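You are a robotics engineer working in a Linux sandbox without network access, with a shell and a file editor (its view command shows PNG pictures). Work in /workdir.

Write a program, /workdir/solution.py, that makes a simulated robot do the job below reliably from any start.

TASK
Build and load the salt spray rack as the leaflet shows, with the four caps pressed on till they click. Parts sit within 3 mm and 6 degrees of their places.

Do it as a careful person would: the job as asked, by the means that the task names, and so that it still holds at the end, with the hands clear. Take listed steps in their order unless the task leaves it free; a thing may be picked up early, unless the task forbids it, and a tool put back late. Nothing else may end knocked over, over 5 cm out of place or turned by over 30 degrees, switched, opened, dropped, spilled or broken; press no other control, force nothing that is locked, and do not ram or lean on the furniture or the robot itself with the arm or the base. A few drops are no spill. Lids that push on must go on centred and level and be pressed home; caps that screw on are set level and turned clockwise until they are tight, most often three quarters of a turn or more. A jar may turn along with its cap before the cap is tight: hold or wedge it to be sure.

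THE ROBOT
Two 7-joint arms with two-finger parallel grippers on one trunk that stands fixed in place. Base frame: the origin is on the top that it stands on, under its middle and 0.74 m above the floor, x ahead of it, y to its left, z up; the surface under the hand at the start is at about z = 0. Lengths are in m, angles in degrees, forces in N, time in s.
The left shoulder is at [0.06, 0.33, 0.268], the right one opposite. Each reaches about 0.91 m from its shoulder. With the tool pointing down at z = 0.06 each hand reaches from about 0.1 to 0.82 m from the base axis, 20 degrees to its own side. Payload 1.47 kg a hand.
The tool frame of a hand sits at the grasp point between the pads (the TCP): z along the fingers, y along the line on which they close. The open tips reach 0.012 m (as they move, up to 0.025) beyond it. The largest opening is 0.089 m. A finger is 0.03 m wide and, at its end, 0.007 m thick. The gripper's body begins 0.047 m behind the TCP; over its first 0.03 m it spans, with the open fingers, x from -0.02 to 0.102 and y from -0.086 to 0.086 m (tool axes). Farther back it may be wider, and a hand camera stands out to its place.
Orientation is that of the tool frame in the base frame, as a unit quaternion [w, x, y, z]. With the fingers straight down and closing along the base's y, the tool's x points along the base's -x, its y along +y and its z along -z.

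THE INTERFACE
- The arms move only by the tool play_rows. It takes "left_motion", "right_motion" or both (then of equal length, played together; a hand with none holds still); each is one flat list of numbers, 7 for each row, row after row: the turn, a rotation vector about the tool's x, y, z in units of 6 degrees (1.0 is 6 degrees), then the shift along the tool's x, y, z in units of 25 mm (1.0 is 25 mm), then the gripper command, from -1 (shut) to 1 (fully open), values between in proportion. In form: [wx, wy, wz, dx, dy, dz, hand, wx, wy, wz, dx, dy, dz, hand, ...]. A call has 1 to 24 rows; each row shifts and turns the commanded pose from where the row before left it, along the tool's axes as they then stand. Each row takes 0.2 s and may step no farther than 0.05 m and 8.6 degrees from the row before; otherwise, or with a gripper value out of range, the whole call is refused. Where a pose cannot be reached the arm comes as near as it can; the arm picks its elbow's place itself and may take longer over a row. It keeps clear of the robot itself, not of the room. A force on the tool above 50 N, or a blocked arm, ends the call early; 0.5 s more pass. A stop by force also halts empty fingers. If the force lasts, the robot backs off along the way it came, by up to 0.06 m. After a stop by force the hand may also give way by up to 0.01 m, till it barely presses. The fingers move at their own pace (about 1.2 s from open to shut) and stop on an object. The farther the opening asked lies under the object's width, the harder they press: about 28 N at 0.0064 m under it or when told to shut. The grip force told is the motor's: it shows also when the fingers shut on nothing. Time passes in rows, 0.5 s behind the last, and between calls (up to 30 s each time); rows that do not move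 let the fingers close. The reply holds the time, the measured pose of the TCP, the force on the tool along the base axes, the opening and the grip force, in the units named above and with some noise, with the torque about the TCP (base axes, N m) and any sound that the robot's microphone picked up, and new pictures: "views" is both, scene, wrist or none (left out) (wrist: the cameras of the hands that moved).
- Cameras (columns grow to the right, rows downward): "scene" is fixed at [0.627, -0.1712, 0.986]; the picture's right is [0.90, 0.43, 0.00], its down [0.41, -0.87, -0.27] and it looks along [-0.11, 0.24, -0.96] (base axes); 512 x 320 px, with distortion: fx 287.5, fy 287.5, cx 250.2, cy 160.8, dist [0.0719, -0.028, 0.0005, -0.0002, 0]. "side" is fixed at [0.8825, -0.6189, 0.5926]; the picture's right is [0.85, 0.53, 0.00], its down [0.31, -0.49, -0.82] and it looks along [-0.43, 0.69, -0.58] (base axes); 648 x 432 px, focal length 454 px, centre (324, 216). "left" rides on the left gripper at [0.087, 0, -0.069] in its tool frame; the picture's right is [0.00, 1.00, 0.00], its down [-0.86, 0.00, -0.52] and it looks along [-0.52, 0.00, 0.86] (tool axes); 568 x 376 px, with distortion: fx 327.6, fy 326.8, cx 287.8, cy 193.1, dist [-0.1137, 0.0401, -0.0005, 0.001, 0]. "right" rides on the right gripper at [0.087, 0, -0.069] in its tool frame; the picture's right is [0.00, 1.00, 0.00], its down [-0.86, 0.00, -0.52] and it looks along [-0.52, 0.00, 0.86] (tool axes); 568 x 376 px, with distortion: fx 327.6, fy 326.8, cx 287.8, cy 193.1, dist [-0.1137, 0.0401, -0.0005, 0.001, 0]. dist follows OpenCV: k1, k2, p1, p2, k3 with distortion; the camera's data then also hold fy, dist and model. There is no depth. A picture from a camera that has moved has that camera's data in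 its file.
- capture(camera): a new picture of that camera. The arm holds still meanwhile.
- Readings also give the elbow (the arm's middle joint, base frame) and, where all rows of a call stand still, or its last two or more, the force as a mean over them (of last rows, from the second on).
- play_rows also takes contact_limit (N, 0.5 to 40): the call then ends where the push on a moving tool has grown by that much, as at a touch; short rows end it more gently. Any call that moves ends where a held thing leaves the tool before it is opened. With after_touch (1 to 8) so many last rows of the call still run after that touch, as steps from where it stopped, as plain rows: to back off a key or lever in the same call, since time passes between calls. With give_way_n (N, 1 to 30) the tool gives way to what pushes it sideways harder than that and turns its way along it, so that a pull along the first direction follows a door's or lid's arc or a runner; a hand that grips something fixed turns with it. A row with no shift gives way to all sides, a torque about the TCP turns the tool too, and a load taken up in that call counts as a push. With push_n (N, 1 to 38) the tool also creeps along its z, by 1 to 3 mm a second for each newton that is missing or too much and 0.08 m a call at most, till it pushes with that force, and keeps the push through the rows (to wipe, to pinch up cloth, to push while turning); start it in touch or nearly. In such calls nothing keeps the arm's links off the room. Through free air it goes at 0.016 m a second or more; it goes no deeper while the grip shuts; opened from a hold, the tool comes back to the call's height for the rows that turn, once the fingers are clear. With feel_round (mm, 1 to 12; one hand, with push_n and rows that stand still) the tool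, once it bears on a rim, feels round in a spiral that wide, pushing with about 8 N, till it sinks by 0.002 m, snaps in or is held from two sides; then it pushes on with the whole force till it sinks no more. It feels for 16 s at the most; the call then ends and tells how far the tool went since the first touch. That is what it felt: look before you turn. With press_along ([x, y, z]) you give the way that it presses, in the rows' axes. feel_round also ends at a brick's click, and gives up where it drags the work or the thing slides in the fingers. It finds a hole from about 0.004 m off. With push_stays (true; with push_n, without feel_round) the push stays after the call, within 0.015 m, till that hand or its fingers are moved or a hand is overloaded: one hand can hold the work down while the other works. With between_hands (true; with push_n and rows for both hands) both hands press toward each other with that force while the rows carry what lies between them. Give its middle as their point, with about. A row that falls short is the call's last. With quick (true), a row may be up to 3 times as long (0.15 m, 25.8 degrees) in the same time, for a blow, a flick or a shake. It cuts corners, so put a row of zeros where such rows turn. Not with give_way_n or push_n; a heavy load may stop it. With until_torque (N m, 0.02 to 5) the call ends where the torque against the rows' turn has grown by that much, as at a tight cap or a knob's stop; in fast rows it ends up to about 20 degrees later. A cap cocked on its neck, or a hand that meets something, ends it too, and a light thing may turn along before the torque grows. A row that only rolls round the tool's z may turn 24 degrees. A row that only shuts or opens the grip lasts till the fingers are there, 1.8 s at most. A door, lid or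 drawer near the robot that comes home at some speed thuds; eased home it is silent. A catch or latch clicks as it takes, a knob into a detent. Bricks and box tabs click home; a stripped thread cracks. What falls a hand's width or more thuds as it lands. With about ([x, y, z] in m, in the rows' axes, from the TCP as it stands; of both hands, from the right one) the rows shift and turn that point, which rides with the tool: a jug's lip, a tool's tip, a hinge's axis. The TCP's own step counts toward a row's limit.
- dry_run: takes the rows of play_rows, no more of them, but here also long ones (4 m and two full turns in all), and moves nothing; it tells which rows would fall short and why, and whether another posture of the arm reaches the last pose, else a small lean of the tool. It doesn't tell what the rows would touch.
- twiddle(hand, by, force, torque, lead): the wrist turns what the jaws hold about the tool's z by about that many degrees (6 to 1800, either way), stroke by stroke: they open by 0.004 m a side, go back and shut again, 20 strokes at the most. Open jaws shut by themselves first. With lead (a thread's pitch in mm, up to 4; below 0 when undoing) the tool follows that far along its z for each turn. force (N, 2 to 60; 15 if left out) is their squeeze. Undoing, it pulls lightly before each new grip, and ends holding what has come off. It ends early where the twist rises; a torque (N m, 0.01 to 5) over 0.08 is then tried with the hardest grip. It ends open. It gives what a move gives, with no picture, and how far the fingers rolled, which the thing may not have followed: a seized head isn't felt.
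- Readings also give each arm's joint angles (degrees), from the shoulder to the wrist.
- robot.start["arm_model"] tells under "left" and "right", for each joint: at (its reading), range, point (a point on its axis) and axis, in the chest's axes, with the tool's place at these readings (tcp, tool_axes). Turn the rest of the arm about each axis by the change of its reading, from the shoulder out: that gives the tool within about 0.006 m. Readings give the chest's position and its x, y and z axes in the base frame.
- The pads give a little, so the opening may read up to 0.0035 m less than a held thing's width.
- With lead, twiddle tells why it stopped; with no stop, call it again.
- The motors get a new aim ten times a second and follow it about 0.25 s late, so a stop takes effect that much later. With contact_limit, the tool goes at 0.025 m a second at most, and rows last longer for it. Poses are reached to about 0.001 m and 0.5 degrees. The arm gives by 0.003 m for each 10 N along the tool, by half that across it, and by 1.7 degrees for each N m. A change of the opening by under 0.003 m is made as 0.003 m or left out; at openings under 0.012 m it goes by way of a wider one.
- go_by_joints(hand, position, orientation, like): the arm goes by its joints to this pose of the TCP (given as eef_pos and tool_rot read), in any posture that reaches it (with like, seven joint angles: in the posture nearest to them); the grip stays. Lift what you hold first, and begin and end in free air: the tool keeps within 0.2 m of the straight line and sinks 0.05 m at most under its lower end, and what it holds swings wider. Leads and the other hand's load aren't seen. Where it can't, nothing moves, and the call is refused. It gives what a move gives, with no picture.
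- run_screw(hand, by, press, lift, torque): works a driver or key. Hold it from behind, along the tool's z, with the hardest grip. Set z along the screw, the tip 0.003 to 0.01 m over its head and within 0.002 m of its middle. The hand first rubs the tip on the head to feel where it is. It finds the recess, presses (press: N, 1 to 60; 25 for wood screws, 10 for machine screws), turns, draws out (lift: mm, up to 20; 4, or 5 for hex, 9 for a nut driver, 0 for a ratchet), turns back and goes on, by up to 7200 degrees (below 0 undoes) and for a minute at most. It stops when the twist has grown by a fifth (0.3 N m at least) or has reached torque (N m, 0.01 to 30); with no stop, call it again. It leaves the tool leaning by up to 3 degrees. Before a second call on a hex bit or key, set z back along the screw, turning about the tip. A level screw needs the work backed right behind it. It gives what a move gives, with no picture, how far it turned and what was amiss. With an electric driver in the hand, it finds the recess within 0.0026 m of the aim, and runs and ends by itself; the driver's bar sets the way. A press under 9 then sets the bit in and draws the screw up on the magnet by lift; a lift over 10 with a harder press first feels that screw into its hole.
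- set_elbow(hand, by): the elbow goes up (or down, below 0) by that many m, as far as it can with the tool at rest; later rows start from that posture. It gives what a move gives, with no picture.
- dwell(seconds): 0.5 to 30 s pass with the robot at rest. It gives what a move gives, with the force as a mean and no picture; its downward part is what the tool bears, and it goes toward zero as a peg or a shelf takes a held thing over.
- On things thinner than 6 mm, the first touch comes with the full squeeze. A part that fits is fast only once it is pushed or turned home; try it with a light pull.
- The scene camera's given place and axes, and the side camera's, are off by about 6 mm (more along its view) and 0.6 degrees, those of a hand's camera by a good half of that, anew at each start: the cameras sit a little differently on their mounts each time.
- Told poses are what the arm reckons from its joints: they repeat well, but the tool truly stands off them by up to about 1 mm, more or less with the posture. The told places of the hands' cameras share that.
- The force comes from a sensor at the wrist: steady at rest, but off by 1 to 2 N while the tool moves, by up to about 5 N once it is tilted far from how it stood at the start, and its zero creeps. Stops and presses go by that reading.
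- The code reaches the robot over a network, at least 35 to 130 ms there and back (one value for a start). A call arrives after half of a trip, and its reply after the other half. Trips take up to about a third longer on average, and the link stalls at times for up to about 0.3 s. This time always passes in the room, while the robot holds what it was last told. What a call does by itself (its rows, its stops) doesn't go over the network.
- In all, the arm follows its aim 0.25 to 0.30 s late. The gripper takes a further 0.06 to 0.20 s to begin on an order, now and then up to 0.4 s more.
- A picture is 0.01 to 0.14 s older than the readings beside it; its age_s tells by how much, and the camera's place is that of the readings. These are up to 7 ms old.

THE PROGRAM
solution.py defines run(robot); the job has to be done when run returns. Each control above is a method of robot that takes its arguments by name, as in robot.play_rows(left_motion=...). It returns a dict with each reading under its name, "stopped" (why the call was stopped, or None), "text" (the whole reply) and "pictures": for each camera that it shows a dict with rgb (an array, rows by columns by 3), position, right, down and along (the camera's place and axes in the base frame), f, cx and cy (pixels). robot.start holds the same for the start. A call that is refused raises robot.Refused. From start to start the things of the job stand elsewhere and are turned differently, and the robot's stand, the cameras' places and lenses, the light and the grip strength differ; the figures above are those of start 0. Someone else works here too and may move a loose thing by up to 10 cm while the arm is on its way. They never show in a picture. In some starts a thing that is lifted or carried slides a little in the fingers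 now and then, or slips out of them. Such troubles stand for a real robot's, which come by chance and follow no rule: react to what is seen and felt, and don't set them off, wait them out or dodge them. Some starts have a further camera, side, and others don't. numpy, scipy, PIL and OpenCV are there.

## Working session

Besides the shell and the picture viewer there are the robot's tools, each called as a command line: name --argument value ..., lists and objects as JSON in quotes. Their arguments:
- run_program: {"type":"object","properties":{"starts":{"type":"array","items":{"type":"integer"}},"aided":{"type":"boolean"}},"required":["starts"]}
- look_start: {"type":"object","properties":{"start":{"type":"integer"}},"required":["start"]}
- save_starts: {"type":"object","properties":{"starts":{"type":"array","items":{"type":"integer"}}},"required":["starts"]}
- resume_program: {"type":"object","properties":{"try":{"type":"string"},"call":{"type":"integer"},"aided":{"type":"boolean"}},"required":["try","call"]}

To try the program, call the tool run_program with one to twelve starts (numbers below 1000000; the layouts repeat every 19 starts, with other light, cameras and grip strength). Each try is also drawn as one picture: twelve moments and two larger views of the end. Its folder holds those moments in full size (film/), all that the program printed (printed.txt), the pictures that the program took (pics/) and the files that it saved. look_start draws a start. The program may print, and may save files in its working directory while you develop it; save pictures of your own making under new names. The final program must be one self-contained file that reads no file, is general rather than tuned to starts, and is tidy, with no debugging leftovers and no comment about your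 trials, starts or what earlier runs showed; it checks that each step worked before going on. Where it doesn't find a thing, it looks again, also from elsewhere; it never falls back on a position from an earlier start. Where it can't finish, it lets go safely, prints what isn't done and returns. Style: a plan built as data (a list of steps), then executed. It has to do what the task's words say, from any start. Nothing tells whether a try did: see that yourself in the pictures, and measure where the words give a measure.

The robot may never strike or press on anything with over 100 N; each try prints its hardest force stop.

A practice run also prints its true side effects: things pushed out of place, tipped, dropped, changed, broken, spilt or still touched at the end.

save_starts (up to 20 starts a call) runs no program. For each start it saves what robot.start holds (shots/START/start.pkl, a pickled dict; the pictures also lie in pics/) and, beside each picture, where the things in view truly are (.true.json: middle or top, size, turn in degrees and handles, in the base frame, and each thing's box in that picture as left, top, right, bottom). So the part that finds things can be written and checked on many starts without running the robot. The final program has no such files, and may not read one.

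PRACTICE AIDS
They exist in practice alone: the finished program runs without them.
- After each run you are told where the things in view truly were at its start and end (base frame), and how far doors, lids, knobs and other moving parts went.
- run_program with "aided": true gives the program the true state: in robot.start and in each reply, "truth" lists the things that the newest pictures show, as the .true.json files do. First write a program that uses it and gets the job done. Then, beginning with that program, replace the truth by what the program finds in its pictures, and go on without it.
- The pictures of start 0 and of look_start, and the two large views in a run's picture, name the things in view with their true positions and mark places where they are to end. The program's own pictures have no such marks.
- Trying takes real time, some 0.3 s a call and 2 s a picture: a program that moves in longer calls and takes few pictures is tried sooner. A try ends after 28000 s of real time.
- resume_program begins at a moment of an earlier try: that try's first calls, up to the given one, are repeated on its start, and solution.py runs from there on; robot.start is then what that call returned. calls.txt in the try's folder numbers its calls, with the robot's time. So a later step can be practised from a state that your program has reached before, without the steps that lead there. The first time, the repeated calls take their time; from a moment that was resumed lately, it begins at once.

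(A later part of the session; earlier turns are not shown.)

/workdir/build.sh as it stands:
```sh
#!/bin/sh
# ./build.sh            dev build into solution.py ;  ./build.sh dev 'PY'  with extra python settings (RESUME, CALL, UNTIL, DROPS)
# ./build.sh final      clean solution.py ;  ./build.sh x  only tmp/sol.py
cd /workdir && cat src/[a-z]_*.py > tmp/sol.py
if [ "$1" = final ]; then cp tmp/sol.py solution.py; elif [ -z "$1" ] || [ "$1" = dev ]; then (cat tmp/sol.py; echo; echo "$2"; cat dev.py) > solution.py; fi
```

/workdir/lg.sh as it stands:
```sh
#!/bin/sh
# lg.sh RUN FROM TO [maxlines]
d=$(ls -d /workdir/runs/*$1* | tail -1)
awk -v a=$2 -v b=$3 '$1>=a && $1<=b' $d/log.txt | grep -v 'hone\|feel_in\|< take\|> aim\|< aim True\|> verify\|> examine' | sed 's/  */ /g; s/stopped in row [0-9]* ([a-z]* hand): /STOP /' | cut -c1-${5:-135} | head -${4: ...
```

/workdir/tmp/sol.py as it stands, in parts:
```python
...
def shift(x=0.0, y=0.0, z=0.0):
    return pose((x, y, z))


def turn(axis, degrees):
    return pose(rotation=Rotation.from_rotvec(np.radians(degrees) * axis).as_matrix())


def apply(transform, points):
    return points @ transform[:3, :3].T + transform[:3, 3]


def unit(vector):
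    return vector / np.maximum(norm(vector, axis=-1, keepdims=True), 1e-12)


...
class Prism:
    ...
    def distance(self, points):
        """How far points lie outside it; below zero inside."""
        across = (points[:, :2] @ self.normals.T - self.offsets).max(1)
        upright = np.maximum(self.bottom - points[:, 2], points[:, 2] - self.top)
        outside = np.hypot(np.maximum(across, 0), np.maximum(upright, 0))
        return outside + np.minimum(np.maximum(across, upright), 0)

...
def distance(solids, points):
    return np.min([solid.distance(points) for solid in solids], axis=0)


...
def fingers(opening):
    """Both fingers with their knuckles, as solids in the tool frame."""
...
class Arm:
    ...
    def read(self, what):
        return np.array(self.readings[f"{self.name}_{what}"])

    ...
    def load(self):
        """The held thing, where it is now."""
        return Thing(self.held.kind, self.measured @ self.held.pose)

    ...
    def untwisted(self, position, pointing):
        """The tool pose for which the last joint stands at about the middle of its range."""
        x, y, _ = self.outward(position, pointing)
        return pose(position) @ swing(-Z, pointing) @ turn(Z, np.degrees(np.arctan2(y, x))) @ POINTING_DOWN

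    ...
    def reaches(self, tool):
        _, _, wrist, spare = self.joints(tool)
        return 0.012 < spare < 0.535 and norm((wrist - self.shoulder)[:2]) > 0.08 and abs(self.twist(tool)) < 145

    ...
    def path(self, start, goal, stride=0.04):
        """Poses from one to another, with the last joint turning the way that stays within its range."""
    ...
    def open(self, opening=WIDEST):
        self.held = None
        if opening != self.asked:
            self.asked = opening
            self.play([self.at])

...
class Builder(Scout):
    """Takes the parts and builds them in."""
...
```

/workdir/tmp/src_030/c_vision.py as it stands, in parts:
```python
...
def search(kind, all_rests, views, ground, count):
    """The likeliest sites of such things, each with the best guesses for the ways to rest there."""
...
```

run_program --starts '[222,223,224,225,226,227]'

```text
start 222: the program ran to its end; ended at 1221 s after 914 calls; force stops 0; side effects: none; picture: runs/031_start222/film.png
truly, at the start (base frame, m): steel coupon middle [0.445, 0.2, 0.045], turned 90.0 degrees; rack post middle [0.455, -0.28, 0.058], turned 90.0 degrees; rack post middle [0.455, -0.345, 0.058], turned 90.0 degrees; rack post middle [0.525, -0.28, 0.058], turned 90.0 degrees; rack post middle [0.525, -0.345, 0.058], turned 90.0 degrees; hanging rail middle [0.603, -0.1, 0.023], turned 90.0 degrees; yellow zinc specimen bolt middle [0.525, 0.08, 0.04], turned 90.0 degrees; black oxide specimen bolt middle [0.642, 0.164, 0.04], turned 59.0 degrees; hanging rail middle [0.665, -0.1, 0.023], turned 90.0 degrees; yellow zinc specimen bolt middle [0.436, 0.081, 0.04], turned 166.0 degrees; black oxide specimen bolt middle [0.647, 0.23, 0.04], turned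 -145.0 degrees; post cap middle [0.733, -0.329, 0.009], turned 32.0 degrees; post cap middle [0.379, -0.366, 0.011], turned 89.0 degrees; post cap middle [0.451, -0.436, 0.019], turned 80.0 degrees; post cap middle [0.652, -0.427, 0.019], turned 109.0 degrees; salt spray rack leaflet middle [0.279, -0.113, 0.133], turned 92.0 degrees
truly, at the end (base frame, m): steel coupon middle [0.492, -0.1, 0.069], turned 90.0 degrees; rack post middle [0.445, -0.005, 0.068], turned 147.0 degrees; rack post middle [0.445, -0.195, 0.068], turned 96.0 degrees; rack post middle [0.535, -0.195, 0.068], turned 99.0 degrees; rack post middle [0.535, -0.005, 0.068], turned -156.0 degrees; hanging rail middle [0.445, -0.101, 0.099], turned 90.0 degrees; yellow zinc specimen bolt middle [0.534, -0.146, 0.084], turned 90.0 degrees; black oxide specimen bolt middle [0.534, -0.056, 0.084], turned 89.0 degrees; hanging rail middle [0.535, -0.101, 0.099], turned 90.0 degrees; yellow zinc specimen bolt middle [0.444, -0.056, 0.084], turned 90.0 degrees; black oxide specimen bolt middle [0.446, -0.145, 0.084], turned 151.0 degrees; post cap middle [0.535, -0.195, 0.113], turned 43.0 degrees; post cap middle [0.535, -0.005, 0.113], turned 122.0 degrees; post cap middle [0.445, -0.195, 0.113], turned -11.0 degrees; post cap middle [0.445, -0.005, 0.113], turned -77.0 degrees; blue t-shirt middle [0.338, -0.572, 0.044], its own corners (two of the hem, then the upper outer ends) [[0.33, -0.478, 0.003], [0.356, -0.582, 0.002], [0.209, -0.491, 0.012], [0.397, -0.503, 0.001]], the middle of its top edge [0.306, -0.682, 0.005], 12% lying open
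The rack is built and loaded.
calls 914 pics 141 t 1221.4 real 1478 ['39:the leaflet is not in sight', '576:the cap left the fingers', '767:the yellow bolt left the fingers']

start 223: the program ran to its end; ended at 868 s after 663 calls; force stops 0; side effects: none; picture: runs/031_start223/film.png
truly, at the start (base frame, m): steel coupon middle [0.445, 0.25, 0.045], turned 90.0 degrees; rack post middle [0.455, -0.23, 0.058], turned 90.0 degrees; rack post middle [0.455, -0.295, 0.058], turned 90.0 degrees; rack post middle [0.525, -0.23, 0.058], turned 90.0 degrees; rack post middle [0.525, -0.295, 0.058], turned 90.0 degrees; hanging rail middle [0.603, -0.05, 0.023], turned 90.0 degrees; yellow zinc specimen bolt middle [0.484, 0.107, 0.04], turned 159.0 degrees; black oxide specimen bolt middle [0.442, 0.332, 0.03], turned -167.0 degrees; hanging rail middle [0.665, -0.05, 0.023], turned 90.0 degrees; yellow zinc specimen bolt middle [0.715, -0.024, 0.03], turned 70.0 degrees; black oxide specimen bolt middle [0.431, 0.143, 0.04], turned -66.0 degrees; post cap middle [0.51, -0.363, 0.019], turned -34.0 degrees; post cap middle [0.721, -0.178, 0.009], turned -17.0 degrees; post cap middle [0.614, -0.378, 0.019], turned -130.0 degrees; post cap middle [0.633, -0.324, 0.019], turned 158.0 degrees; salt spray rack leaflet middle [0.277, -0.021, 0.133], turned 88.0 degrees
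truly, at the end (base frame, m): steel coupon middle [0.49, -0.05, 0.069], turned -90.0 degrees; rack post middle [0.445, -0.145, 0.068], turned 28.0 degrees; rack post middle [0.445, 0.045, 0.068], turned 171.0 degrees; rack post middle [0.536, -0.145, 0.068], turned 100.0 degrees; rack post middle [0.535, 0.045, 0.068], turned -161.0 degrees; hanging rail middle [0.445, -0.051, 0.099], turned 90.0 degrees; yellow zinc specimen bolt middle [0.444, -0.005, 0.084], turned -150.0 degrees; black oxide specimen bolt middle [0.444, -0.096, 0.084], turned 89.0 degrees; hanging rail middle [0.536, -0.05, 0.099], turned 90.0 degrees; yellow zinc specimen bolt middle [0.537, -0.095, 0.084], turned 30.0 degrees; black oxide specimen bolt middle [0.537, -0.004, 0.084], turned -31.0 degrees; post cap middle [0.445, -0.145, 0.113], turned -43.0 degrees; post cap middle [0.535, 0.045, 0.113], turned 58.0 degrees; post cap middle [0.445, 0.045, 0.113], turned -32.0 degrees; post cap middle [0.536, -0.145, 0.113], turned 164.0 degrees; blue t-shirt middle [0.338, -0.522, 0.044], its own corners (two of the hem, then the upper outer ends) [[0.33, -0.428, 0.003], [0.356, -0.532, 0.002], [0.209, -0.441, 0.012], [0.397, -0.453, 0.001]], the middle of its top edge [0.306, -0.632, 0.005], 12% lying open
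The rack is built and loaded.
calls 663 pics 98 t 867.9 real 1136 []

start 224: the program ran to its end; ended at 883 s after 665 calls; force stops 0; side effects: salt rack leaflet is still touched; picture: runs/031_start224/film.png
truly, at the start (base frame, m): steel coupon middle [0.345, 0.25, 0.045], turned 90.0 degrees; rack post middle [0.355, -0.23, 0.058], turned 90.0 degrees; rack post middle [0.355, -0.295, 0.058], turned 90.0 degrees; rack post middle [0.425, -0.23, 0.058], turned 90.0 degrees; rack post middle [0.425, -0.295, 0.058], turned 90.0 degrees; hanging rail middle [0.503, -0.05, 0.023], turned 90.0 degrees; yellow zinc specimen bolt middle [0.425, 0.13, 0.04], turned 90.0 degrees; black oxide specimen bolt middle [0.269, 0.213, 0.03], turned 120.0 degrees; hanging rail middle [0.565, -0.05, 0.023], turned 90.0 degrees; yellow zinc specimen bolt middle [0.336, 0.175, 0.04], turned -1.0 degrees; black oxide specimen bolt middle [0.273, 0.28, 0.03], turned -149.0 degrees; post cap middle [0.257, -0.354, 0.009], turned -44.0 degrees; post cap middle [0.625, -0.261, 0.009], turned 52.0 degrees; post cap middle [0.557, -0.334, 0.019], turned 0.0 degrees; post cap middle [0.62, -0.186, 0.009], turned 128.0 degrees; salt spray rack leaflet middle [0.182, -0.058, 0.133], turned 90.0 degrees
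truly, at the end (base frame, m): steel coupon middle [0.39, -0.049, 0.069], turned 90.0 degrees; rack post middle [0.346, -0.145, 0.068], turned 75.0 degrees; rack post middle [0.345, 0.045, 0.068], turned 171.0 degrees; rack post middle [0.436, -0.145, 0.068], turned 100.0 degrees; rack post middle [0.435, 0.045, 0.068], turned 91.0 degrees; hanging rail middle [0.345, -0.049, 0.099], turned 90.0 degrees; yellow zinc specimen bolt middle [0.425, 0.13, 0.04], turned 90.0 degrees; black oxide specimen bolt middle [0.269, 0.213, 0.03], turned 120.0 degrees; hanging rail middle [0.436, -0.05, 0.099], turned 90.0 degrees; yellow zinc specimen bolt middle [0.336, 0.175, 0.04], turned -1.0 degrees; black oxide specimen bolt middle [0.273, 0.28, 0.03], turned -149.0 degrees; post cap middle [0.192, -0.313, 0.009], turned -46.0 degrees; post cap middle [0.345, 0.045, 0.113], turned -137.0 degrees; post cap middle [0.346, -0.145, 0.113], turned -116.0 degrees; post cap middle [0.436, -0.145, 0.113], turned 110.0 degrees; blue t-shirt middle [0.238, -0.522, 0.044], its own corners (two of the hem, then the upper outer ends) [[0.23, -0.428, 0.003], [0.256, -0.532, 0.002], [0.109, -0.441, 0.012], [0.297, -0.453, 0.001]], the middle of its top edge [0.206, -0.632, 0.005], 12% lying open
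Not done (there is no way to the cap): far left cap pressed on; black bolt into the near rail; yellow bolt into the near rail; yellow bolt into the far rail; black bolt into the far rail
calls 665 pics 100 t 883.0 real 1339 ['457:the cap has moved', '474:the cap is not where it was', '509:there is no way to the cap', '526:there is no way to the cap', '543:there is no way to the cap', '560:there is no way to the cap', '577:there is no way to the cap', '598:there is no way to the cap', '614:there is no way to the cap', '631:there is no way to the cap', '647:there is no way to the cap', '663:there is no way to the cap']

start 225: the program ran to its end; ended at 883 s after 666 calls; force stops 0; side effects: none; picture: runs/031_start225/film.png
truly, at the start (base frame, m): steel coupon middle [0.445, 0.2, 0.045], turned 90.0 degrees; rack post middle [0.455, -0.28, 0.058], turned 90.0 degrees; rack post middle [0.455, -0.345, 0.058], turned 90.0 degrees; rack post middle [0.525, -0.28, 0.058], turned 90.0 degrees; rack post middle [0.525, -0.345, 0.058], turned 90.0 degrees; hanging rail middle [0.603, -0.1, 0.023], turned 90.0 degrees; yellow zinc specimen bolt middle [0.472, 0.078, 0.04], turned 48.0 degrees; black oxide specimen bolt middle [0.485, 0.205, 0.04], turned 162.0 degrees; hanging rail middle [0.665, -0.1, 0.023], turned 90.0 degrees; yellow zinc specimen bolt middle [0.719, 0.049, 0.03], turned -157.0 degrees; black oxide specimen bolt middle [0.463, 0.277, 0.01], turned 10.0 degrees; post cap middle [0.438, -0.432, 0.019], turned 48.0 degrees; post cap middle [0.649, -0.372, 0.019], turned -100.0 degrees; post cap middle [0.587, -0.295, 0.019], turned 152.0 degrees; post cap middle [0.707, -0.011, 0.009], turned -170.0 degrees; salt spray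 rack leaflet middle [0.28, -0.084, 0.133], turned 90.0 degrees
truly, at the end (base frame, m): steel coupon middle [0.488, -0.101, 0.069], turned 90.0 degrees; rack post middle [0.445, -0.195, 0.068], turned -11.0 degrees; rack post middle [0.445, -0.005, 0.068], turned -130.0 degrees; rack post middle [0.535, -0.005, 0.068], turned -161.0 degrees; rack post middle [0.536, -0.195, 0.068], turned 101.0 degrees; hanging rail middle [0.445, -0.101, 0.099], turned 90.0 degrees; yellow zinc specimen bolt middle [0.444, -0.055, 0.084], turned 31.0 degrees; black oxide specimen bolt middle [0.444, -0.146, 0.084], turned 89.0 degrees; hanging rail middle [0.536, -0.099, 0.099], turned 90.0 degrees; yellow zinc specimen bolt middle [0.535, -0.145, 0.084], turned 149.0 degrees; black oxide specimen bolt middle [0.535, -0.054, 0.084], turned -31.0 degrees; post cap middle [0.445, -0.195, 0.113], turned 46.0 degrees; post cap middle [0.536, -0.195, 0.113], turned -83.0 degrees; post cap middle [0.445, -0.005, 0.113], turned -54.0 degrees; post cap middle [0.535, -0.005, 0.113], turned -128.0 degrees; blue t-shirt middle [0.338, -0.572, 0.044], its own corners (two of the hem, then the upper outer ends) [[0.33, -0.478, 0.003], [0.356, -0.582, 0.002], [0.209, -0.491, 0.012], [0.397, -0.503, 0.001]], the middle of its top edge [0.306, -0.682, 0.005], 12% lying open
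The rack is built and loaded.
calls 666 pics 101 t 882.9 real 1099 []

start 226: the program ran to its end; ended at 847 s after 652 calls; force stops 0; side effects: none; picture: runs/031_start226/film.png
truly, at the start (base frame, m): steel coupon middle [0.445, 0.15, 0.045], turned 90.0 degrees; rack post middle [0.455, -0.33, 0.058], turned 90.0 degrees; rack post middle [0.455, -0.395, 0.058], turned 90.0 degrees; rack post middle [0.525, -0.33, 0.058], turned 90.0 degrees; rack post middle [0.525, -0.395, 0.058], turned 90.0 degrees; hanging rail middle [0.603, -0.15, 0.023], turned 90.0 degrees; yellow zinc specimen bolt middle [0.486, 0.028, 0.04], turned -134.0 degrees; black oxide specimen bolt middle [0.534, 0.199, 0.04], turned -21.0 degrees; hanging rail middle [0.665, -0.15, 0.023], turned 90.0 degrees; yellow zinc specimen bolt middle [0.476, 0.199, 0.04], turned 177.0 degrees; black oxide specimen bolt middle [0.7, 0.053, 0.03], turned -163.0 degrees; post cap middle [0.594, -0.384, 0.019], turned 48.0 degrees; post cap middle [0.637, -0.441, 0.019], turned -142.0 degrees; post cap middle [0.728, -0.462, 0.009], turned -45.0 degrees; post cap middle [0.535, -0.44, 0.019], turned 37.0 degrees; salt spray rack leaflet middle [0.292, -0.129, 0.133], turned 89.0 degrees
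truly, at the end (base frame, m): steel coupon middle [0.49, -0.15, 0.069], turned 90.0 degrees; rack post middle [0.445, -0.245, 0.068], turned 101.0 degrees; rack post middle [0.445, -0.055, 0.068], turned 144.0 degrees; rack post middle [0.536, -0.245, 0.068], turned -9.0 degrees; rack post middle [0.536, -0.055, 0.068], turned -144.0 degrees; hanging rail middle [0.445, -0.151, 0.099], turned 90.0 degrees; yellow zinc specimen bolt middle [0.536, -0.194, 0.084], turned 150.0 degrees; black oxide specimen bolt middle [0.445, -0.196, 0.084], turned -150.0 degrees; hanging rail middle [0.536, -0.15, 0.099], turned 90.0 degrees; yellow zinc specimen bolt middle [0.445, -0.105, 0.084], turned 89.0 degrees; black oxide specimen bolt middle [0.537, -0.105, 0.084], turned -90.0 degrees; post cap middle [0.445, -0.055, 0.113], turned -139.0 degrees; post cap middle [0.536, -0.245, 0.113], turned -138.0 degrees; post cap middle [0.536, -0.055, 0.113], turned 45.0 degrees; post cap middle [0.445, -0.245, 0.113], turned 37.0 degrees; blue t-shirt middle [0.338, -0.622, 0.044], its own corners (two of the hem, then the upper outer ends) [[0.33, -0.528, 0.003], [0.356, -0.632, 0.002], [0.209, -0.541, 0.012], [0.397, -0.553, 0.001]], the middle of its top edge [0.306, -0.732, 0.005], 12% lying open
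The rack is built and loaded.
calls 652 pics 98 t 846.9 real 1091 []

start 227: the program ran to its end; ended at 811 s after 638 calls; force stops 0; side effects: none; picture: runs/031_start227/film.png
truly, at the start (base frame, m): steel coupon middle [0.345, 0.25, 0.045], turned 90.0 degrees; rack post middle [0.355, -0.23, 0.058], turned 90.0 degrees; rack post middle [0.355, -0.295, 0.058], turned 90.0 degrees; rack post middle [0.425, -0.23, 0.058], turned 90.0 degrees; rack post middle [0.425, -0.295, 0.058], turned 90.0 degrees; hanging rail middle [0.503, -0.05, 0.023], turned 90.0 degrees; yellow zinc specimen bolt middle [0.368, 0.11, 0.04], turned -61.0 degrees; black oxide specimen bolt middle [0.354, 0.157, 0.04], turned 153.0 degrees; hanging rail middle [0.565, -0.05, 0.023], turned 90.0 degrees; yellow zinc specimen bolt middle [0.521, 0.167, 0.04], turned 100.0 degrees; black oxide specimen bolt middle [0.601, 0.123, 0.03], turned -30.0 degrees; post cap middle [0.507, -0.332, 0.019], turned -149.0 degrees; post cap middle [0.618, -0.139, 0.009], turned -127.0 degrees; post cap middle [0.388, -0.364, 0.019], turned -31.0 degrees; post cap middle [0.52, -0.385, 0.019], turned -73.0 degrees; rack base middle [0.39, -0.05, 0.029], turned 90.0 degrees
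truly, at the end (base frame, m): steel coupon middle [0.388, -0.05, 0.069], turned -90.0 degrees; rack post middle [0.345, -0.145, 0.068], turned 95.0 degrees; rack post middle [0.345, 0.045, 0.068], turned -109.0 degrees; rack post middle [0.435, -0.145, 0.068], turned 98.0 degrees; rack post middle [0.435, 0.045, 0.068], turned 92.0 degrees; hanging rail middle [0.345, -0.051, 0.099], turned 90.0 degrees; yellow zinc specimen bolt middle [0.345, -0.005, 0.084], turned -89.0 degrees; black oxide specimen bolt middle [0.346, -0.095, 0.084], turned 89.0 degrees; hanging rail middle [0.436, -0.05, 0.099], turned 90.0 degrees; yellow zinc specimen bolt middle [0.436, -0.095, 0.084], turned 90.0 degrees; black oxide specimen bolt middle [0.436, -0.005, 0.084], turned 28.0 degrees; post cap middle [0.345, 0.045, 0.113], turned 33.0 degrees; post cap middle [0.435, 0.045, 0.113], turned -71.0 degrees; post cap middle [0.345, -0.145, 0.113], turned -28.0 degrees; post cap middle [0.435, -0.145, 0.113], turned -60.0 degrees; blue t-shirt middle [0.238, -0.522, 0.044], its own corners (two of the hem, then the upper outer ends) [[0.23, -0.428, 0.003], [0.256, -0.532, 0.002], [0.109, -0.441, 0.012], [0.297, -0.453, 0.001]], the middle of its top edge [0.206, -0.632, 0.005], 12% lying open
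The rack is built and loaded.
calls 638 pics 97 t 810.9 real 1057 []
```

```bash
cd /workdir; ./lg.sh 031_start224 440 545 70 260 | grep -v 'track\|likenesses'; echo ...; ./lg.sh 031_start224 645 700 30 260;  grep set_elbow runs/031_start224/log.txt | awk '{print $1$3}' | tr '\n' ' '
```

```text
 442 sight far right cap pressed on [v442] cap[ 435.5 -144.9 112.7] t0 s1.00 off [-0.4 0.2 0.2]
 442 > attempt far left cap pressed on
 451 set_elbow right
 452 < examine cap[ 257.3 -354.5 9.1] t1 s1.00
 452 > take cap[ 257.3 -354.5 9.1] t1 s1.00
 452 choose_pick 0.7 right top/0 c0.0 w22 open38 way[0. 0. 1.]
 457 !! take the cap has moved
 457 > mend the cap has moved
 457 > attempt far left cap pressed on
 462 set_elbow right
 473 set_elbow right
 474 !! examine the cap is not where it was
 474 > mend the cap is not where it was
 474 > hunt cap [ 257.3 -354.5 9.1]
 493 < examine cap[ 191.5 -312.7 8.4] t0 s1.00
 493 > attempt far left cap pressed on
 496 dry left hand would fall short: row 11, 12, 13 (row 11: the arm would meet the other arm; short by 0.077 m and 5.0 degrees; no clear posture reaches the last pose from here)
 496 travel NO WAY left P[ 186.8 -338.9 183.2]
 502 dry left hand would fall short: row 11, 12, 13 (row 11: the arm would meet the other arm; short by 0.078 m and 5.0 degrees; no clear posture reaches the last pose from here)
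 502 travel NO WAY left P[ 186.8 -338.9 183.2]
 503 dry left hand would fall short: row 11, 12, 13 (row 11: the arm would meet the other arm; short by 0.079 m and 4.0 degrees; no clear posture reaches the last pose from here)
 503 travel NO WAY left P[ 196. -339. 183.2]
 506 < examine cap[ 191.6 -312.7 8.4] t1 s1.00
 506 > take cap[ 191.6 -312.7 8.4] t1 s1.00
 506 choose_pick 4.7 right top/-24 c1.0 w22 open38 way[0. 0. 1.]
 507 dry right hand would fall short: row 17, 18, 19 (row 17: the arm would meet the robot's body; short by 0.006 m and 0.0 degrees; no clear posture reaches the last pose from here; it does with the tool turned by [-8.0, 26.0, 13.0] degre
 508 dry right hand would fall short: row 19, 20, 21 (row 19: the arm would meet the robot's body; short by 0.006 m and 0.0 degrees; no clear posture reaches the last pose from here)
 509 dry right hand would fall short: row 11, 12, 13 (row 11: the arm would meet the robot's body; short by 0.009 m and 0.0 degrees; no clear posture reaches the last pose from here)
 509 travel NO WAY right P[ 194.1 -320. 62.9]
 509 !! take there is no way to the cap
 509 > mend there is no way to the cap
 509 > attempt far left cap pressed on
 512 dry left hand would fall short: row 11, 12, 13 (row 11: the arm would meet the other arm; short by 0.078 m and 5.0 degrees; no clear posture reaches the last pose from here)
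 512 travel NO WAY left P[ 186.9 -338.9 183.2]
 513 dry left hand would fall short: row 11, 12, 13 (row 11: the arm would meet the other arm; short by 0.079 m and 4.0 degrees; no clear posture reaches the last pose from here)
 513 travel NO WAY left P[ 196.1 -339. 183.2]
 519 dry left hand would fall short: row 11, 12, 13 (row 11: the arm would meet the other arm; short by 0.079 m and 6.0 degrees; no clear posture reaches the last pose from here)
 519 travel NO WAY left P[ 186.9 -338.9 183.2]
 520 dry left hand would fall short: row 11, 12, 13 (row 11: the arm would meet the other arm; short by 0.08 m and 4.0 degrees; no clear posture reaches the last pose from here)
 520 travel NO WAY left P[ 196.1 -339. 183.2]
 523 < examine cap[ 191.5 -312.8 8.3] t1 s1.00
 523 > take cap[ 191.5 -312.8 8.3] t1 s1.00
 523 choose_pick 7.2 right top/-24 c1.0 w22 open38 way[0. 0. 1.]
 524 dry right hand would fall short: row 17 (row 17: the arm would meet the robot's body; short by 0.034 m and 0.0 degrees; no clear posture reaches the last pose from here; it does with the tool turned by [-7.0, 12.0, 6.0] degrees about 
 525 dry right hand would fall short: row 19 (row 19: the arm would meet the robot's body; short by 0.034 m and 0.0 degrees; no clear posture reaches the last pose from here; it does with the tool turned by [-7.0, 12.0, 6.0] degrees about 
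 526 dry right hand would fall short: row 23 (row 23: the arm would meet the robot's body; short by 0.033 m and 0.0 degrees; no clear posture reaches the last pose from here; it does with the tool turned by [-7.0, 12.0, 6.0] degrees about 
 526 travel NO WAY right P[ 195.8 -318.8 62.8]
 526 !! take there is no way to the cap
 526 > mend there is no way to the cap
 526 > attempt far left cap pressed on
 529 dry left hand would fall short: row 11, 12, 13 (row 11: the arm would meet the other arm; short by 0.079 m and 6.0 degrees; no clear posture reaches the last pose from here)
 529 travel NO WAY left P[ 186.7 -339. 183.1]
 530 dry left hand would fall short: row 11, 12, 13 (row 11: the arm would meet the other arm; short by 0.082 m and 4.0 degrees; no clear posture reaches the last pose from here)
 530 travel NO WAY left P[ 196. -339. 183.1]
 536 dry left hand would fall short: row 11, 12, 13 (row 11: the arm would meet the other arm; short by 0.079 m and 6.0 degrees; no clear posture reaches the last pose from here)
 536 travel NO WAY left P[ 186.7 -339. 183.1]
 537 dry left hand would fall short: row 11, 12, 13 (row 11: the arm would meet the other arm; short by 0.082 m and 4.0 degrees; no clear posture reaches the last pose from here)
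 537 travel NO WAY left P[ 196. -339. 183.1]
 540 < examine cap[ 191.2 -312.9 8.3] t1 s1.00
 540 > take cap[ 191.2 -312.9 8.3] t1 s1.00
 540 choose_pick 8.6 right top/-24 c1.0 w22 open38 way[0. 0. 1.]
 541 dry right hand would fall short: row 18 (row 18: the arm would meet the robot's body; short by 0.034 m and 0.0 degrees; no clear posture reaches the last pose from here; it does with the tool turned by [-12.0, 24.0, 12.0] degrees abou
 542 dry right hand would fall short: row 20 (row 20: the arm would meet the robot's body; short by 0.034 m and 0.0 degrees; no clear posture reaches the last pose from here; it does with the tool turned by [-12.0, 24.0, 12.0] degrees abou
 543 dry right hand would fall short: row 12 (row 12: the arm would meet the robot's body; short by 0.033 m and 0.0 degrees; no clear posture reaches the last pose from here; it does with the tool turned by [-12.0, 24.0, 12.0] degrees abou
 543 travel NO WAY right P[ 195. -319.3 62.8]
 543 !! take there is no way to the cap
 543 > mend there is no way to the cap
 543 > attempt far left cap pressed on
...
 645 < examine cap[ 191.5 -312.7 8.3] t1 s1.00
 645 > take cap[ 191.5 -312.7 8.3] t1 s1.00
 645 choose_pick 13.3 right spare/-36 c1.9 w21 open37 way[ 0. -0. 1.]
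 646 dry right hand would fall short: row 12, 13, 14, 15, 16, 17 (row 12: the arm would meet the robot's body; short by 0.002 m and 5.0 degrees; no clear posture reaches the last pose from here)
 647 dry right hand would fall short: row 16, 17, 18 (row 16: the arm would meet the robot's body; short by 0.009 m and 1.0 degrees; no clear posture reaches the last pose from here)
 647 travel NO WAY right P[ 185.8 -323.4 62.9]
 647 !! take there is no way to the cap
 647 > mend there is no way to the cap
 647 > attempt far left cap pressed on
 650 dry left hand would fall short: row 10, 11, 12, 13 (row 10: the arm would meet the other arm; short by 0.004 m and 0.0 degrees; no clear posture reaches the last pose from here)
 650 travel NO WAY left P[ 186.7 -338.9 183.1]
 651 dry left hand would fall short: row 10, 11, 12, 13 (row 10: the arm would meet the other arm; short by 0.011 m and 1.0 degrees; no clear posture reaches the last pose from here)
 651 travel NO WAY left P[ 196. -338.9 183.1]
 657 dry left hand would fall short: row 10, 11, 12, 13 (row 10: the arm would meet the other arm; short by 0.004 m and 0.0 degrees; no clear posture reaches the last pose from here)
 657 travel NO WAY left P[ 186.7 -338.9 183.1]
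 658 dry left hand would fall short: row 10, 11, 12, 13 (row 10: the arm would meet the other arm; short by 0.011 m and 1.0 degrees; no clear posture reaches the last pose from here)
 658 travel NO WAY left P[ 196. -338.9 183.1]
 661 < examine cap[ 191.5 -313.1 8.3] t1 s1.00
 661 > take cap[ 191.5 -313.1 8.3] t1 s1.00
 661 choose_pick 15.3 right spare/-36 c1.9 w21 open37 way[ 0. -0. 1.]
 662 dry right hand would fall short: row 12, 13, 14, 15, 16, 17 (row 12: the arm would meet the robot's body; short by 0.002 m and 5.0 degrees; no clear posture reaches the last pose from here)
 663 dry right hand would fall short: row 16, 17, 18 (row 16: the arm would meet the robot's body; short by 0.009 m and 1.0 degrees; no clear posture reaches the last pose from here)
 663 travel NO WAY right P[ 185.9 -323.7 62.8]
 663 !! take there is no way to the cap
 663 > mend 
451right 462right 473right 
```

View /workdir/runs/031_start224/film.png

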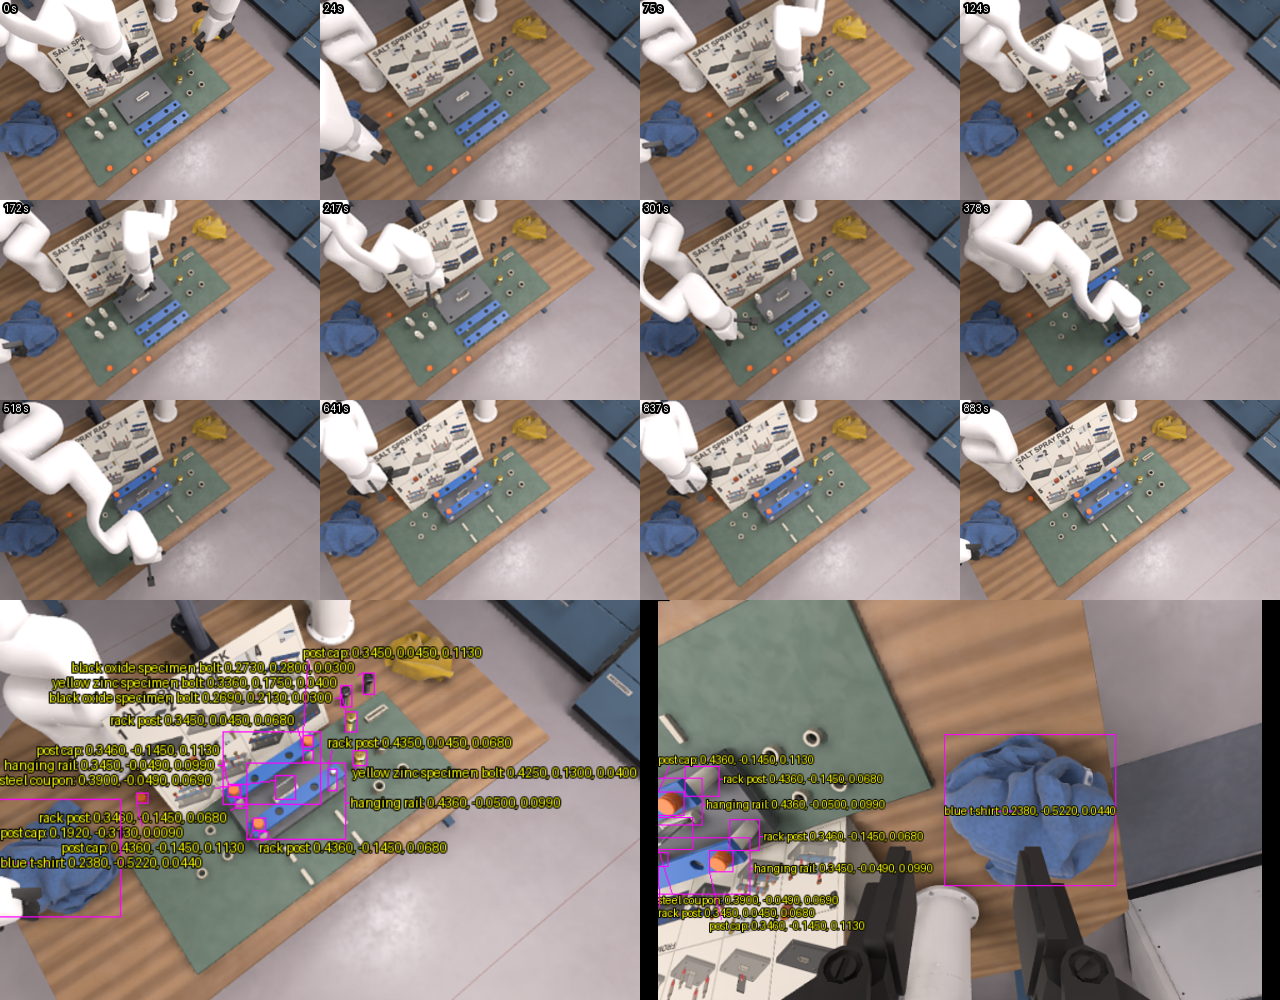

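```bash
cd /workdir && ./build.sh x && (cat tmp/sol.py; cat <<'E'

import pickle, json, re
def run(robot):
    class R:
        Refused = robot.Refused
        start = {**pickle.load(open('/workdir/shots/0/start.pkl', 'rb')), **{k: v for k, v in robot.start.items() if k != 'pictures'}}
        def __getattr__(s, n): return getattr(robot, n)
    b = Builder(R()); arm = b.arms[0]
    for a in b.arms: print(a.name, a.read('joint angles'), a.read('elbow'), a.read('eef_pos'))
    print(json.dumps(R.start['arm_model']['right']))
    r = robot.go_by_joints(hand='right', position=[float(x) for x in arm.read('eef_pos')], orientation=[float(x) for x in arm.read('tool_rot')], like=[0, -20, 0, 100, 0, 80, 0]) if False else None
    out = []
    d = unit(np.array((0.132, 0.017, 0)))
    for rad, tilt, az, tw in product((0.10, 0.133, 0.16, 0.19), (0, 12, 24, 36, 48, 60), (180, 135, -135, 90, -90), range(-135, 136, 45)):
        if tilt == 0 and az != 180: continue
        p = arm.shoulder * (1, 1, 0) + rad * d + 0.035 * Z
        h = apply(turn(Z, az), d); pt = -Z * np.cos(np.radians(tilt)) + h * np.sin(np.radians(tilt))
        tool = arm.untwisted(p, pt) @ turn(Z, tw)
        up = shift(z=0.1) @ tool
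        poses = arm.path(arm.at, up) + arm.path(up, tool)
        stride = len(poses) // 24 + 1
        rows = poses[::-stride][::-1]
        try: t = robot.dry_run(**arm.rows(rows))['text']
        except robot.Refused as e: t = 'REF ' + str(e)
        out.append((rad, tilt, az, tw, bool(arm.reaches(tool)), len(rows), t, tool.tolist()))
    json.dump(out, open('map.json', 'w'))
E
) > solution.py; tail -2 runs/031_start224/calls.txt
```

```text
664 880.6 s dry_run
665 883.0 s play_rows
```

resume_program --try "031_start224" --call 665

```text
start 224: the program ran to its end; ended at 924 s after 728 calls; force stops 0; side effects: salt rack leaflet is still touched; picture: runs/032_start224/film.png
truly, at the start (base frame, m): steel coupon middle [0.345, 0.25, 0.045], turned 90.0 degrees; rack post middle [0.355, -0.23, 0.058], turned 90.0 degrees; rack post middle [0.355, -0.295, 0.058], turned 90.0 degrees; rack post middle [0.425, -0.23, 0.058], turned 90.0 degrees; rack post middle [0.425, -0.295, 0.058], turned 90.0 degrees; hanging rail middle [0.503, -0.05, 0.023], turned 90.0 degrees; yellow zinc specimen bolt middle [0.425, 0.13, 0.04], turned 90.0 degrees; black oxide specimen bolt middle [0.269, 0.213, 0.03], turned 120.0 degrees; hanging rail middle [0.565, -0.05, 0.023], turned 90.0 degrees; yellow zinc specimen bolt middle [0.336, 0.175, 0.04], turned -1.0 degrees; black oxide specimen bolt middle [0.273, 0.28, 0.03], turned -149.0 degrees; post cap middle [0.257, -0.354, 0.009], turned -44.0 degrees; post cap middle [0.625, -0.261, 0.009], turned 52.0 degrees; post cap middle [0.557, -0.334, 0.019], turned 0.0 degrees; post cap middle [0.62, -0.186, 0.009], turned 128.0 degrees; salt spray rack leaflet middle [0.182, -0.058, 0.133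], turned 90.0 degrees
truly, at the end (base frame, m): steel coupon middle [0.39, -0.049, 0.069], turned 90.0 degrees; rack post middle [0.346, -0.145, 0.068], turned 75.0 degrees; rack post middle [0.345, 0.045, 0.068], turned 171.0 degrees; rack post middle [0.436, -0.145, 0.068], turned 100.0 degrees; rack post middle [0.435, 0.045, 0.068], turned 91.0 degrees; hanging rail middle [0.345, -0.049, 0.099], turned 90.0 degrees; yellow zinc specimen bolt middle [0.425, 0.13, 0.04], turned 90.0 degrees; black oxide specimen bolt middle [0.269, 0.213, 0.03], turned 120.0 degrees; hanging rail middle [0.436, -0.05, 0.099], turned 90.0 degrees; yellow zinc specimen bolt middle [0.336, 0.175, 0.04], turned -1.0 degrees; black oxide specimen bolt middle [0.273, 0.28, 0.03], turned -149.0 degrees; post cap middle [0.192, -0.313, 0.009], turned -46.0 degrees; post cap middle [0.345, 0.045, 0.113], turned -137.0 degrees; post cap middle [0.346, -0.145, 0.113], turned -116.0 degrees; post cap middle [0.436, -0.145, 0.113], turned 110.0 degrees; blue t-shirt middle [0.238, -0.522, 0.044], its own corners (two of the hem, then the upper outer ends) [[0.23, -0.428, 0.003], [0.256, -0.532, 0.002], [0.109, -0.441, 0.012], [0.297, -0.453, 0.001]], the middle of its top edge [0.206, -0.632, 0.005], 12% lying open
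right [-42.2 -15.6  14.3 110.8   4.   84.5  -9.2] [ 0.0471 -0.3009  0.564 ] [ 0.4207 -0.4997  0.36  ]
left [ 36.5 -25.8 -48.2 110.4 -18.7  87.6  12.2] [0.006 0.419 0.547] [0.4201 0.4998 0.3588]
{"at": [61.2, -20.99, -21.96, 117.15, -7.8, 82.44, -138.45], "range": [[-175.0, 175.0], [-116.0, 118.0], [-175.0, 175.0], [-3.0, 181.0], [-175.0, 175.0], [-95.0, 178.0], [-175.0, 175.0]], "point": [[0.06, -0.33, 0.0], [0.06, -0.33, 0.0], [0.0094, -0.422, 0.2736], [0.0485, -0.3916, 0.291], [0.317, -0.1674, 0.3225], [0.317, -0.1674, 0.3225], [0.3739, -0.1169, 0.2256]], "axis": [[0.0, 0.0, 1.0], [-0.8763, 0.4817, 0.0], [-0.1726, -0.3139, 0.9336], [-0.6445, 0.7527, 0.134], [0.7415, 0.6581, -0.1305], [-0.6639, 0.7478, -0.0006], [0.0012, 0.0002, -1.0]], "slides": [false, false, false, false, false, false, false], "tcp": [0.3741, -0.1169, 0.0758], "tool_axes": [[-1.0, -0.0008, -0.0012], [-0.0008, 1.0, 0.0002], [0.0012, 0.0002, -1.0]]}
```

```bash
cd /workdir && cat > tmp/t57.py <<'E'
import json,re,collections
M=json.load(open('/workdir/runs/032_start224/map.json'))
T=collections.defaultdict(str); why=collections.Counter()
for rad,tilt,az,tw,ok,n,t,tool in M:
    if 'fall short' not in t: c='o'
    else:
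        rows=[int(x) for x in re.search(r'short: row ([\d, ]+)',t).group(1).replace(',',' ').split()]
        w=re.search(r'\(row \d+: ([^;]*)',t).group(1); why[w]+=1
        c='p' if n not in rows else 'b' if 'body' in w else 's' if 'itself' in w else 'j'
        if n in rows and 'no clear posture' not in t: c='a'
    T[tilt,az,rad]+=c.upper() if ok else c
print(why)
for tilt,az in sorted({k[:2] for k in T}): print(f'{tilt:3d} {az:5d} ','  '.join(T[tilt,az,r] for r in (0.10,0.133,0.16,0.19)))
E
python tmp/t57.py
```

```text
Counter({"the arm would meet the robot's body": 243, 'joint 2, 4 at its end (1 is at the shoulder)': 28, 'joint 4, 7 at its end (1 is at the shoulder)': 8})
  0   180  bbbbbbb  abaaaba  aaaaaaa  OOOOOAA
 12  -135  bbbbbbb  obaaaba  OOOOOOO  OOOOOOO
 12   -90  bbbbbbb  bbjaabj  aaaaaaa  OOOOOOO
 12    90  bbbbbbb  jbaajbj  aaaaaaa  OOOOOOO
 12   135  bbbbbbb  obaaaba  OOOOOOO  OOOOOOO
 12   180  bbbbbbb  obooobo  OOOOOOO  OOOOOOO
 24  -135  BBBBBBB  OOOOOOO  OOOOOOO  OOOOOOO
 24   -90  bbbbbbb  bbbaabb  BOOOOOO  OOOOOOO
 24    90  bbbbbbb  bjaabbb  OOOOOOB  OOOOOOO
 24   135  BBBBBBB  OOOOOOO  OOOOOOO  OOOOOOO
 24   180  BBBABBB  OOOOOOO  OOOOOOO  OOOOOOO
 36  -135  BBBBBBB  OOOOOOO  OOOOOOO  OOOOOOO
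 36   -90  bbbbbbb  BOBOOOB  BOOOOOO  OOOOOOO
 36    90  bbbbbbb  BOOOBOB  OOOOOOB  OOOOOOO
 36   135  BBBBBBB  OOOOOOO  OOOOOOO  OOOOOOO
 36   180  BBBABBB  OOOOOOO  OOOOOOO  OOOOOOO
 48  -135  BBBBBBB  OOOOOOO  OOOOOOO  OOOOOOO
 48   -90  BBBBBBB  BOBOOOB  BOOOOOO  OOOOOOO
 48    90  BBBBBBB  BOOOBOB  OOOOOOB  OOOOOOO
 48   135  BBBBBBB  OOOOOOO  OOOOOOO  OOOOOOO
 48   180  BBBBBBB  OOOOOOO  OOOOOOO  OOOOOOO
 60  -135  BBBBBBB  OOOOOOO  OOOOOOO  OOOOOOO
 60   -90  BBBBABB  BOBOOOB  OOOOOOO  OOOOOOO
 60    90  BBBBBBB  BOOOBOB  OOOOOOB  OOOOOOO
 60   135  BBBBBBB  OOOOOOO  OOOOOOO  OOOOOOO
 60   180  BBBBBBB  OOOOOOO  OOOOOOO  OOOOOOO
```

```bash
cd /workdir && cat >> tmp/t57.py <<'E'
import sol as S, numpy as np
axis=np.linspace((.06,-.33,0),(.06,-.33,.33),34)
for name,op in (('wide',S.WIDEST),('narrow',.038)):
    D={True:[],False:[]}
    for rad,tilt,az,tw,ok,n,t,tool in M:
        if ok: D['fall short' not in t or 'body' not in t].append(S.distance(S.HAND+S.fingers(op),S.apply(S.inv(np.array(tool)),axis)).min()*1e3)
    print(name,'free',np.percentile(D[True],(0,2,5,10,20,50)).round(),'hit',np.percentile(D[False],(50,80,90,95,98,100)).round())
E
cd tmp && python t57.py | tail -2; cd ..; cat > solution.py <<'E'
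def run(robot):
    r = robot.capture(camera='scene')
    T = r['truth']['things'] if isinstance(r['truth'], dict) else r['truth']
    for t in T:
        if 'leaf' in t['name']: print({k: v for k, v in t.items() if k != 'box'})
    print(robot.start['right_joint angles'], robot.start['left_joint angles'])
E
```

```text
wide free [41. 50. 57. 64. 75. 96.] hit [ 48.  64.  72.  80.  81. 100.]
narrow free [ 53.  57.  65.  72.  79. 100.] hit [ 52.  66.  69.  74.  75. 121.]
```

resume_program --try "031_start224" --call 665 --aided true

```text
start 224: the program ran to its end; ended at 883 s after 1 calls; force stops 0; side effects: salt rack leaflet is still touched; picture: runs/033_start224/film.png
truly, at the start (base frame, m): steel coupon middle [0.345, 0.25, 0.045], turned 90.0 degrees; rack post middle [0.355, -0.23, 0.058], turned 90.0 degrees; rack post middle [0.355, -0.295, 0.058], turned 90.0 degrees; rack post middle [0.425, -0.23, 0.058], turned 90.0 degrees; rack post middle [0.425, -0.295, 0.058], turned 90.0 degrees; hanging rail middle [0.503, -0.05, 0.023], turned 90.0 degrees; yellow zinc specimen bolt middle [0.425, 0.13, 0.04], turned 90.0 degrees; black oxide specimen bolt middle [0.269, 0.213, 0.03], turned 120.0 degrees; hanging rail middle [0.565, -0.05, 0.023], turned 90.0 degrees; yellow zinc specimen bolt middle [0.336, 0.175, 0.04], turned -1.0 degrees; black oxide specimen bolt middle [0.273, 0.28, 0.03], turned -149.0 degrees; post cap middle [0.257, -0.354, 0.009], turned -44.0 degrees; post cap middle [0.625, -0.261, 0.009], turned 52.0 degrees; post cap middle [0.557, -0.334, 0.019], turned 0.0 degrees; post cap middle [0.62, -0.186, 0.009], turned 128.0 degrees; salt spray rack leaflet middle [0.182, -0.058, 0.133], turned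 90.0 degrees
truly, at the end (base frame, m): steel coupon middle [0.39, -0.049, 0.069], turned 90.0 degrees; rack post middle [0.346, -0.145, 0.068], turned 75.0 degrees; rack post middle [0.345, 0.045, 0.068], turned 171.0 degrees; rack post middle [0.436, -0.145, 0.068], turned 100.0 degrees; rack post middle [0.435, 0.045, 0.068], turned 91.0 degrees; hanging rail middle [0.345, -0.049, 0.099], turned 90.0 degrees; yellow zinc specimen bolt middle [0.425, 0.13, 0.04], turned 90.0 degrees; black oxide specimen bolt middle [0.269, 0.213, 0.03], turned 120.0 degrees; hanging rail middle [0.436, -0.05, 0.099], turned 90.0 degrees; yellow zinc specimen bolt middle [0.336, 0.175, 0.04], turned -1.0 degrees; black oxide specimen bolt middle [0.273, 0.28, 0.03], turned -149.0 degrees; post cap middle [0.192, -0.313, 0.009], turned -46.0 degrees; post cap middle [0.345, 0.045, 0.113], turned -137.0 degrees; post cap middle [0.346, -0.145, 0.113], turned -116.0 degrees; post cap middle [0.436, -0.145, 0.113], turned 110.0 degrees; blue t-shirt middle [0.238, -0.522, 0.044], its own corners (two of the hem, then the upper outer ends) [[0.23, -0.428, 0.003], [0.256, -0.532, 0.002], [0.109, -0.441, 0.012], [0.297, -0.453, 0.001]], the middle of its top edge [0.206, -0.632, 0.005], 12% lying open
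[-42.2, -15.6, 14.3, 110.8, 4.0, 84.5, -9.2] [36.5, -25.8, -48.2, 110.4, -18.7, 87.6, 12.2]
```

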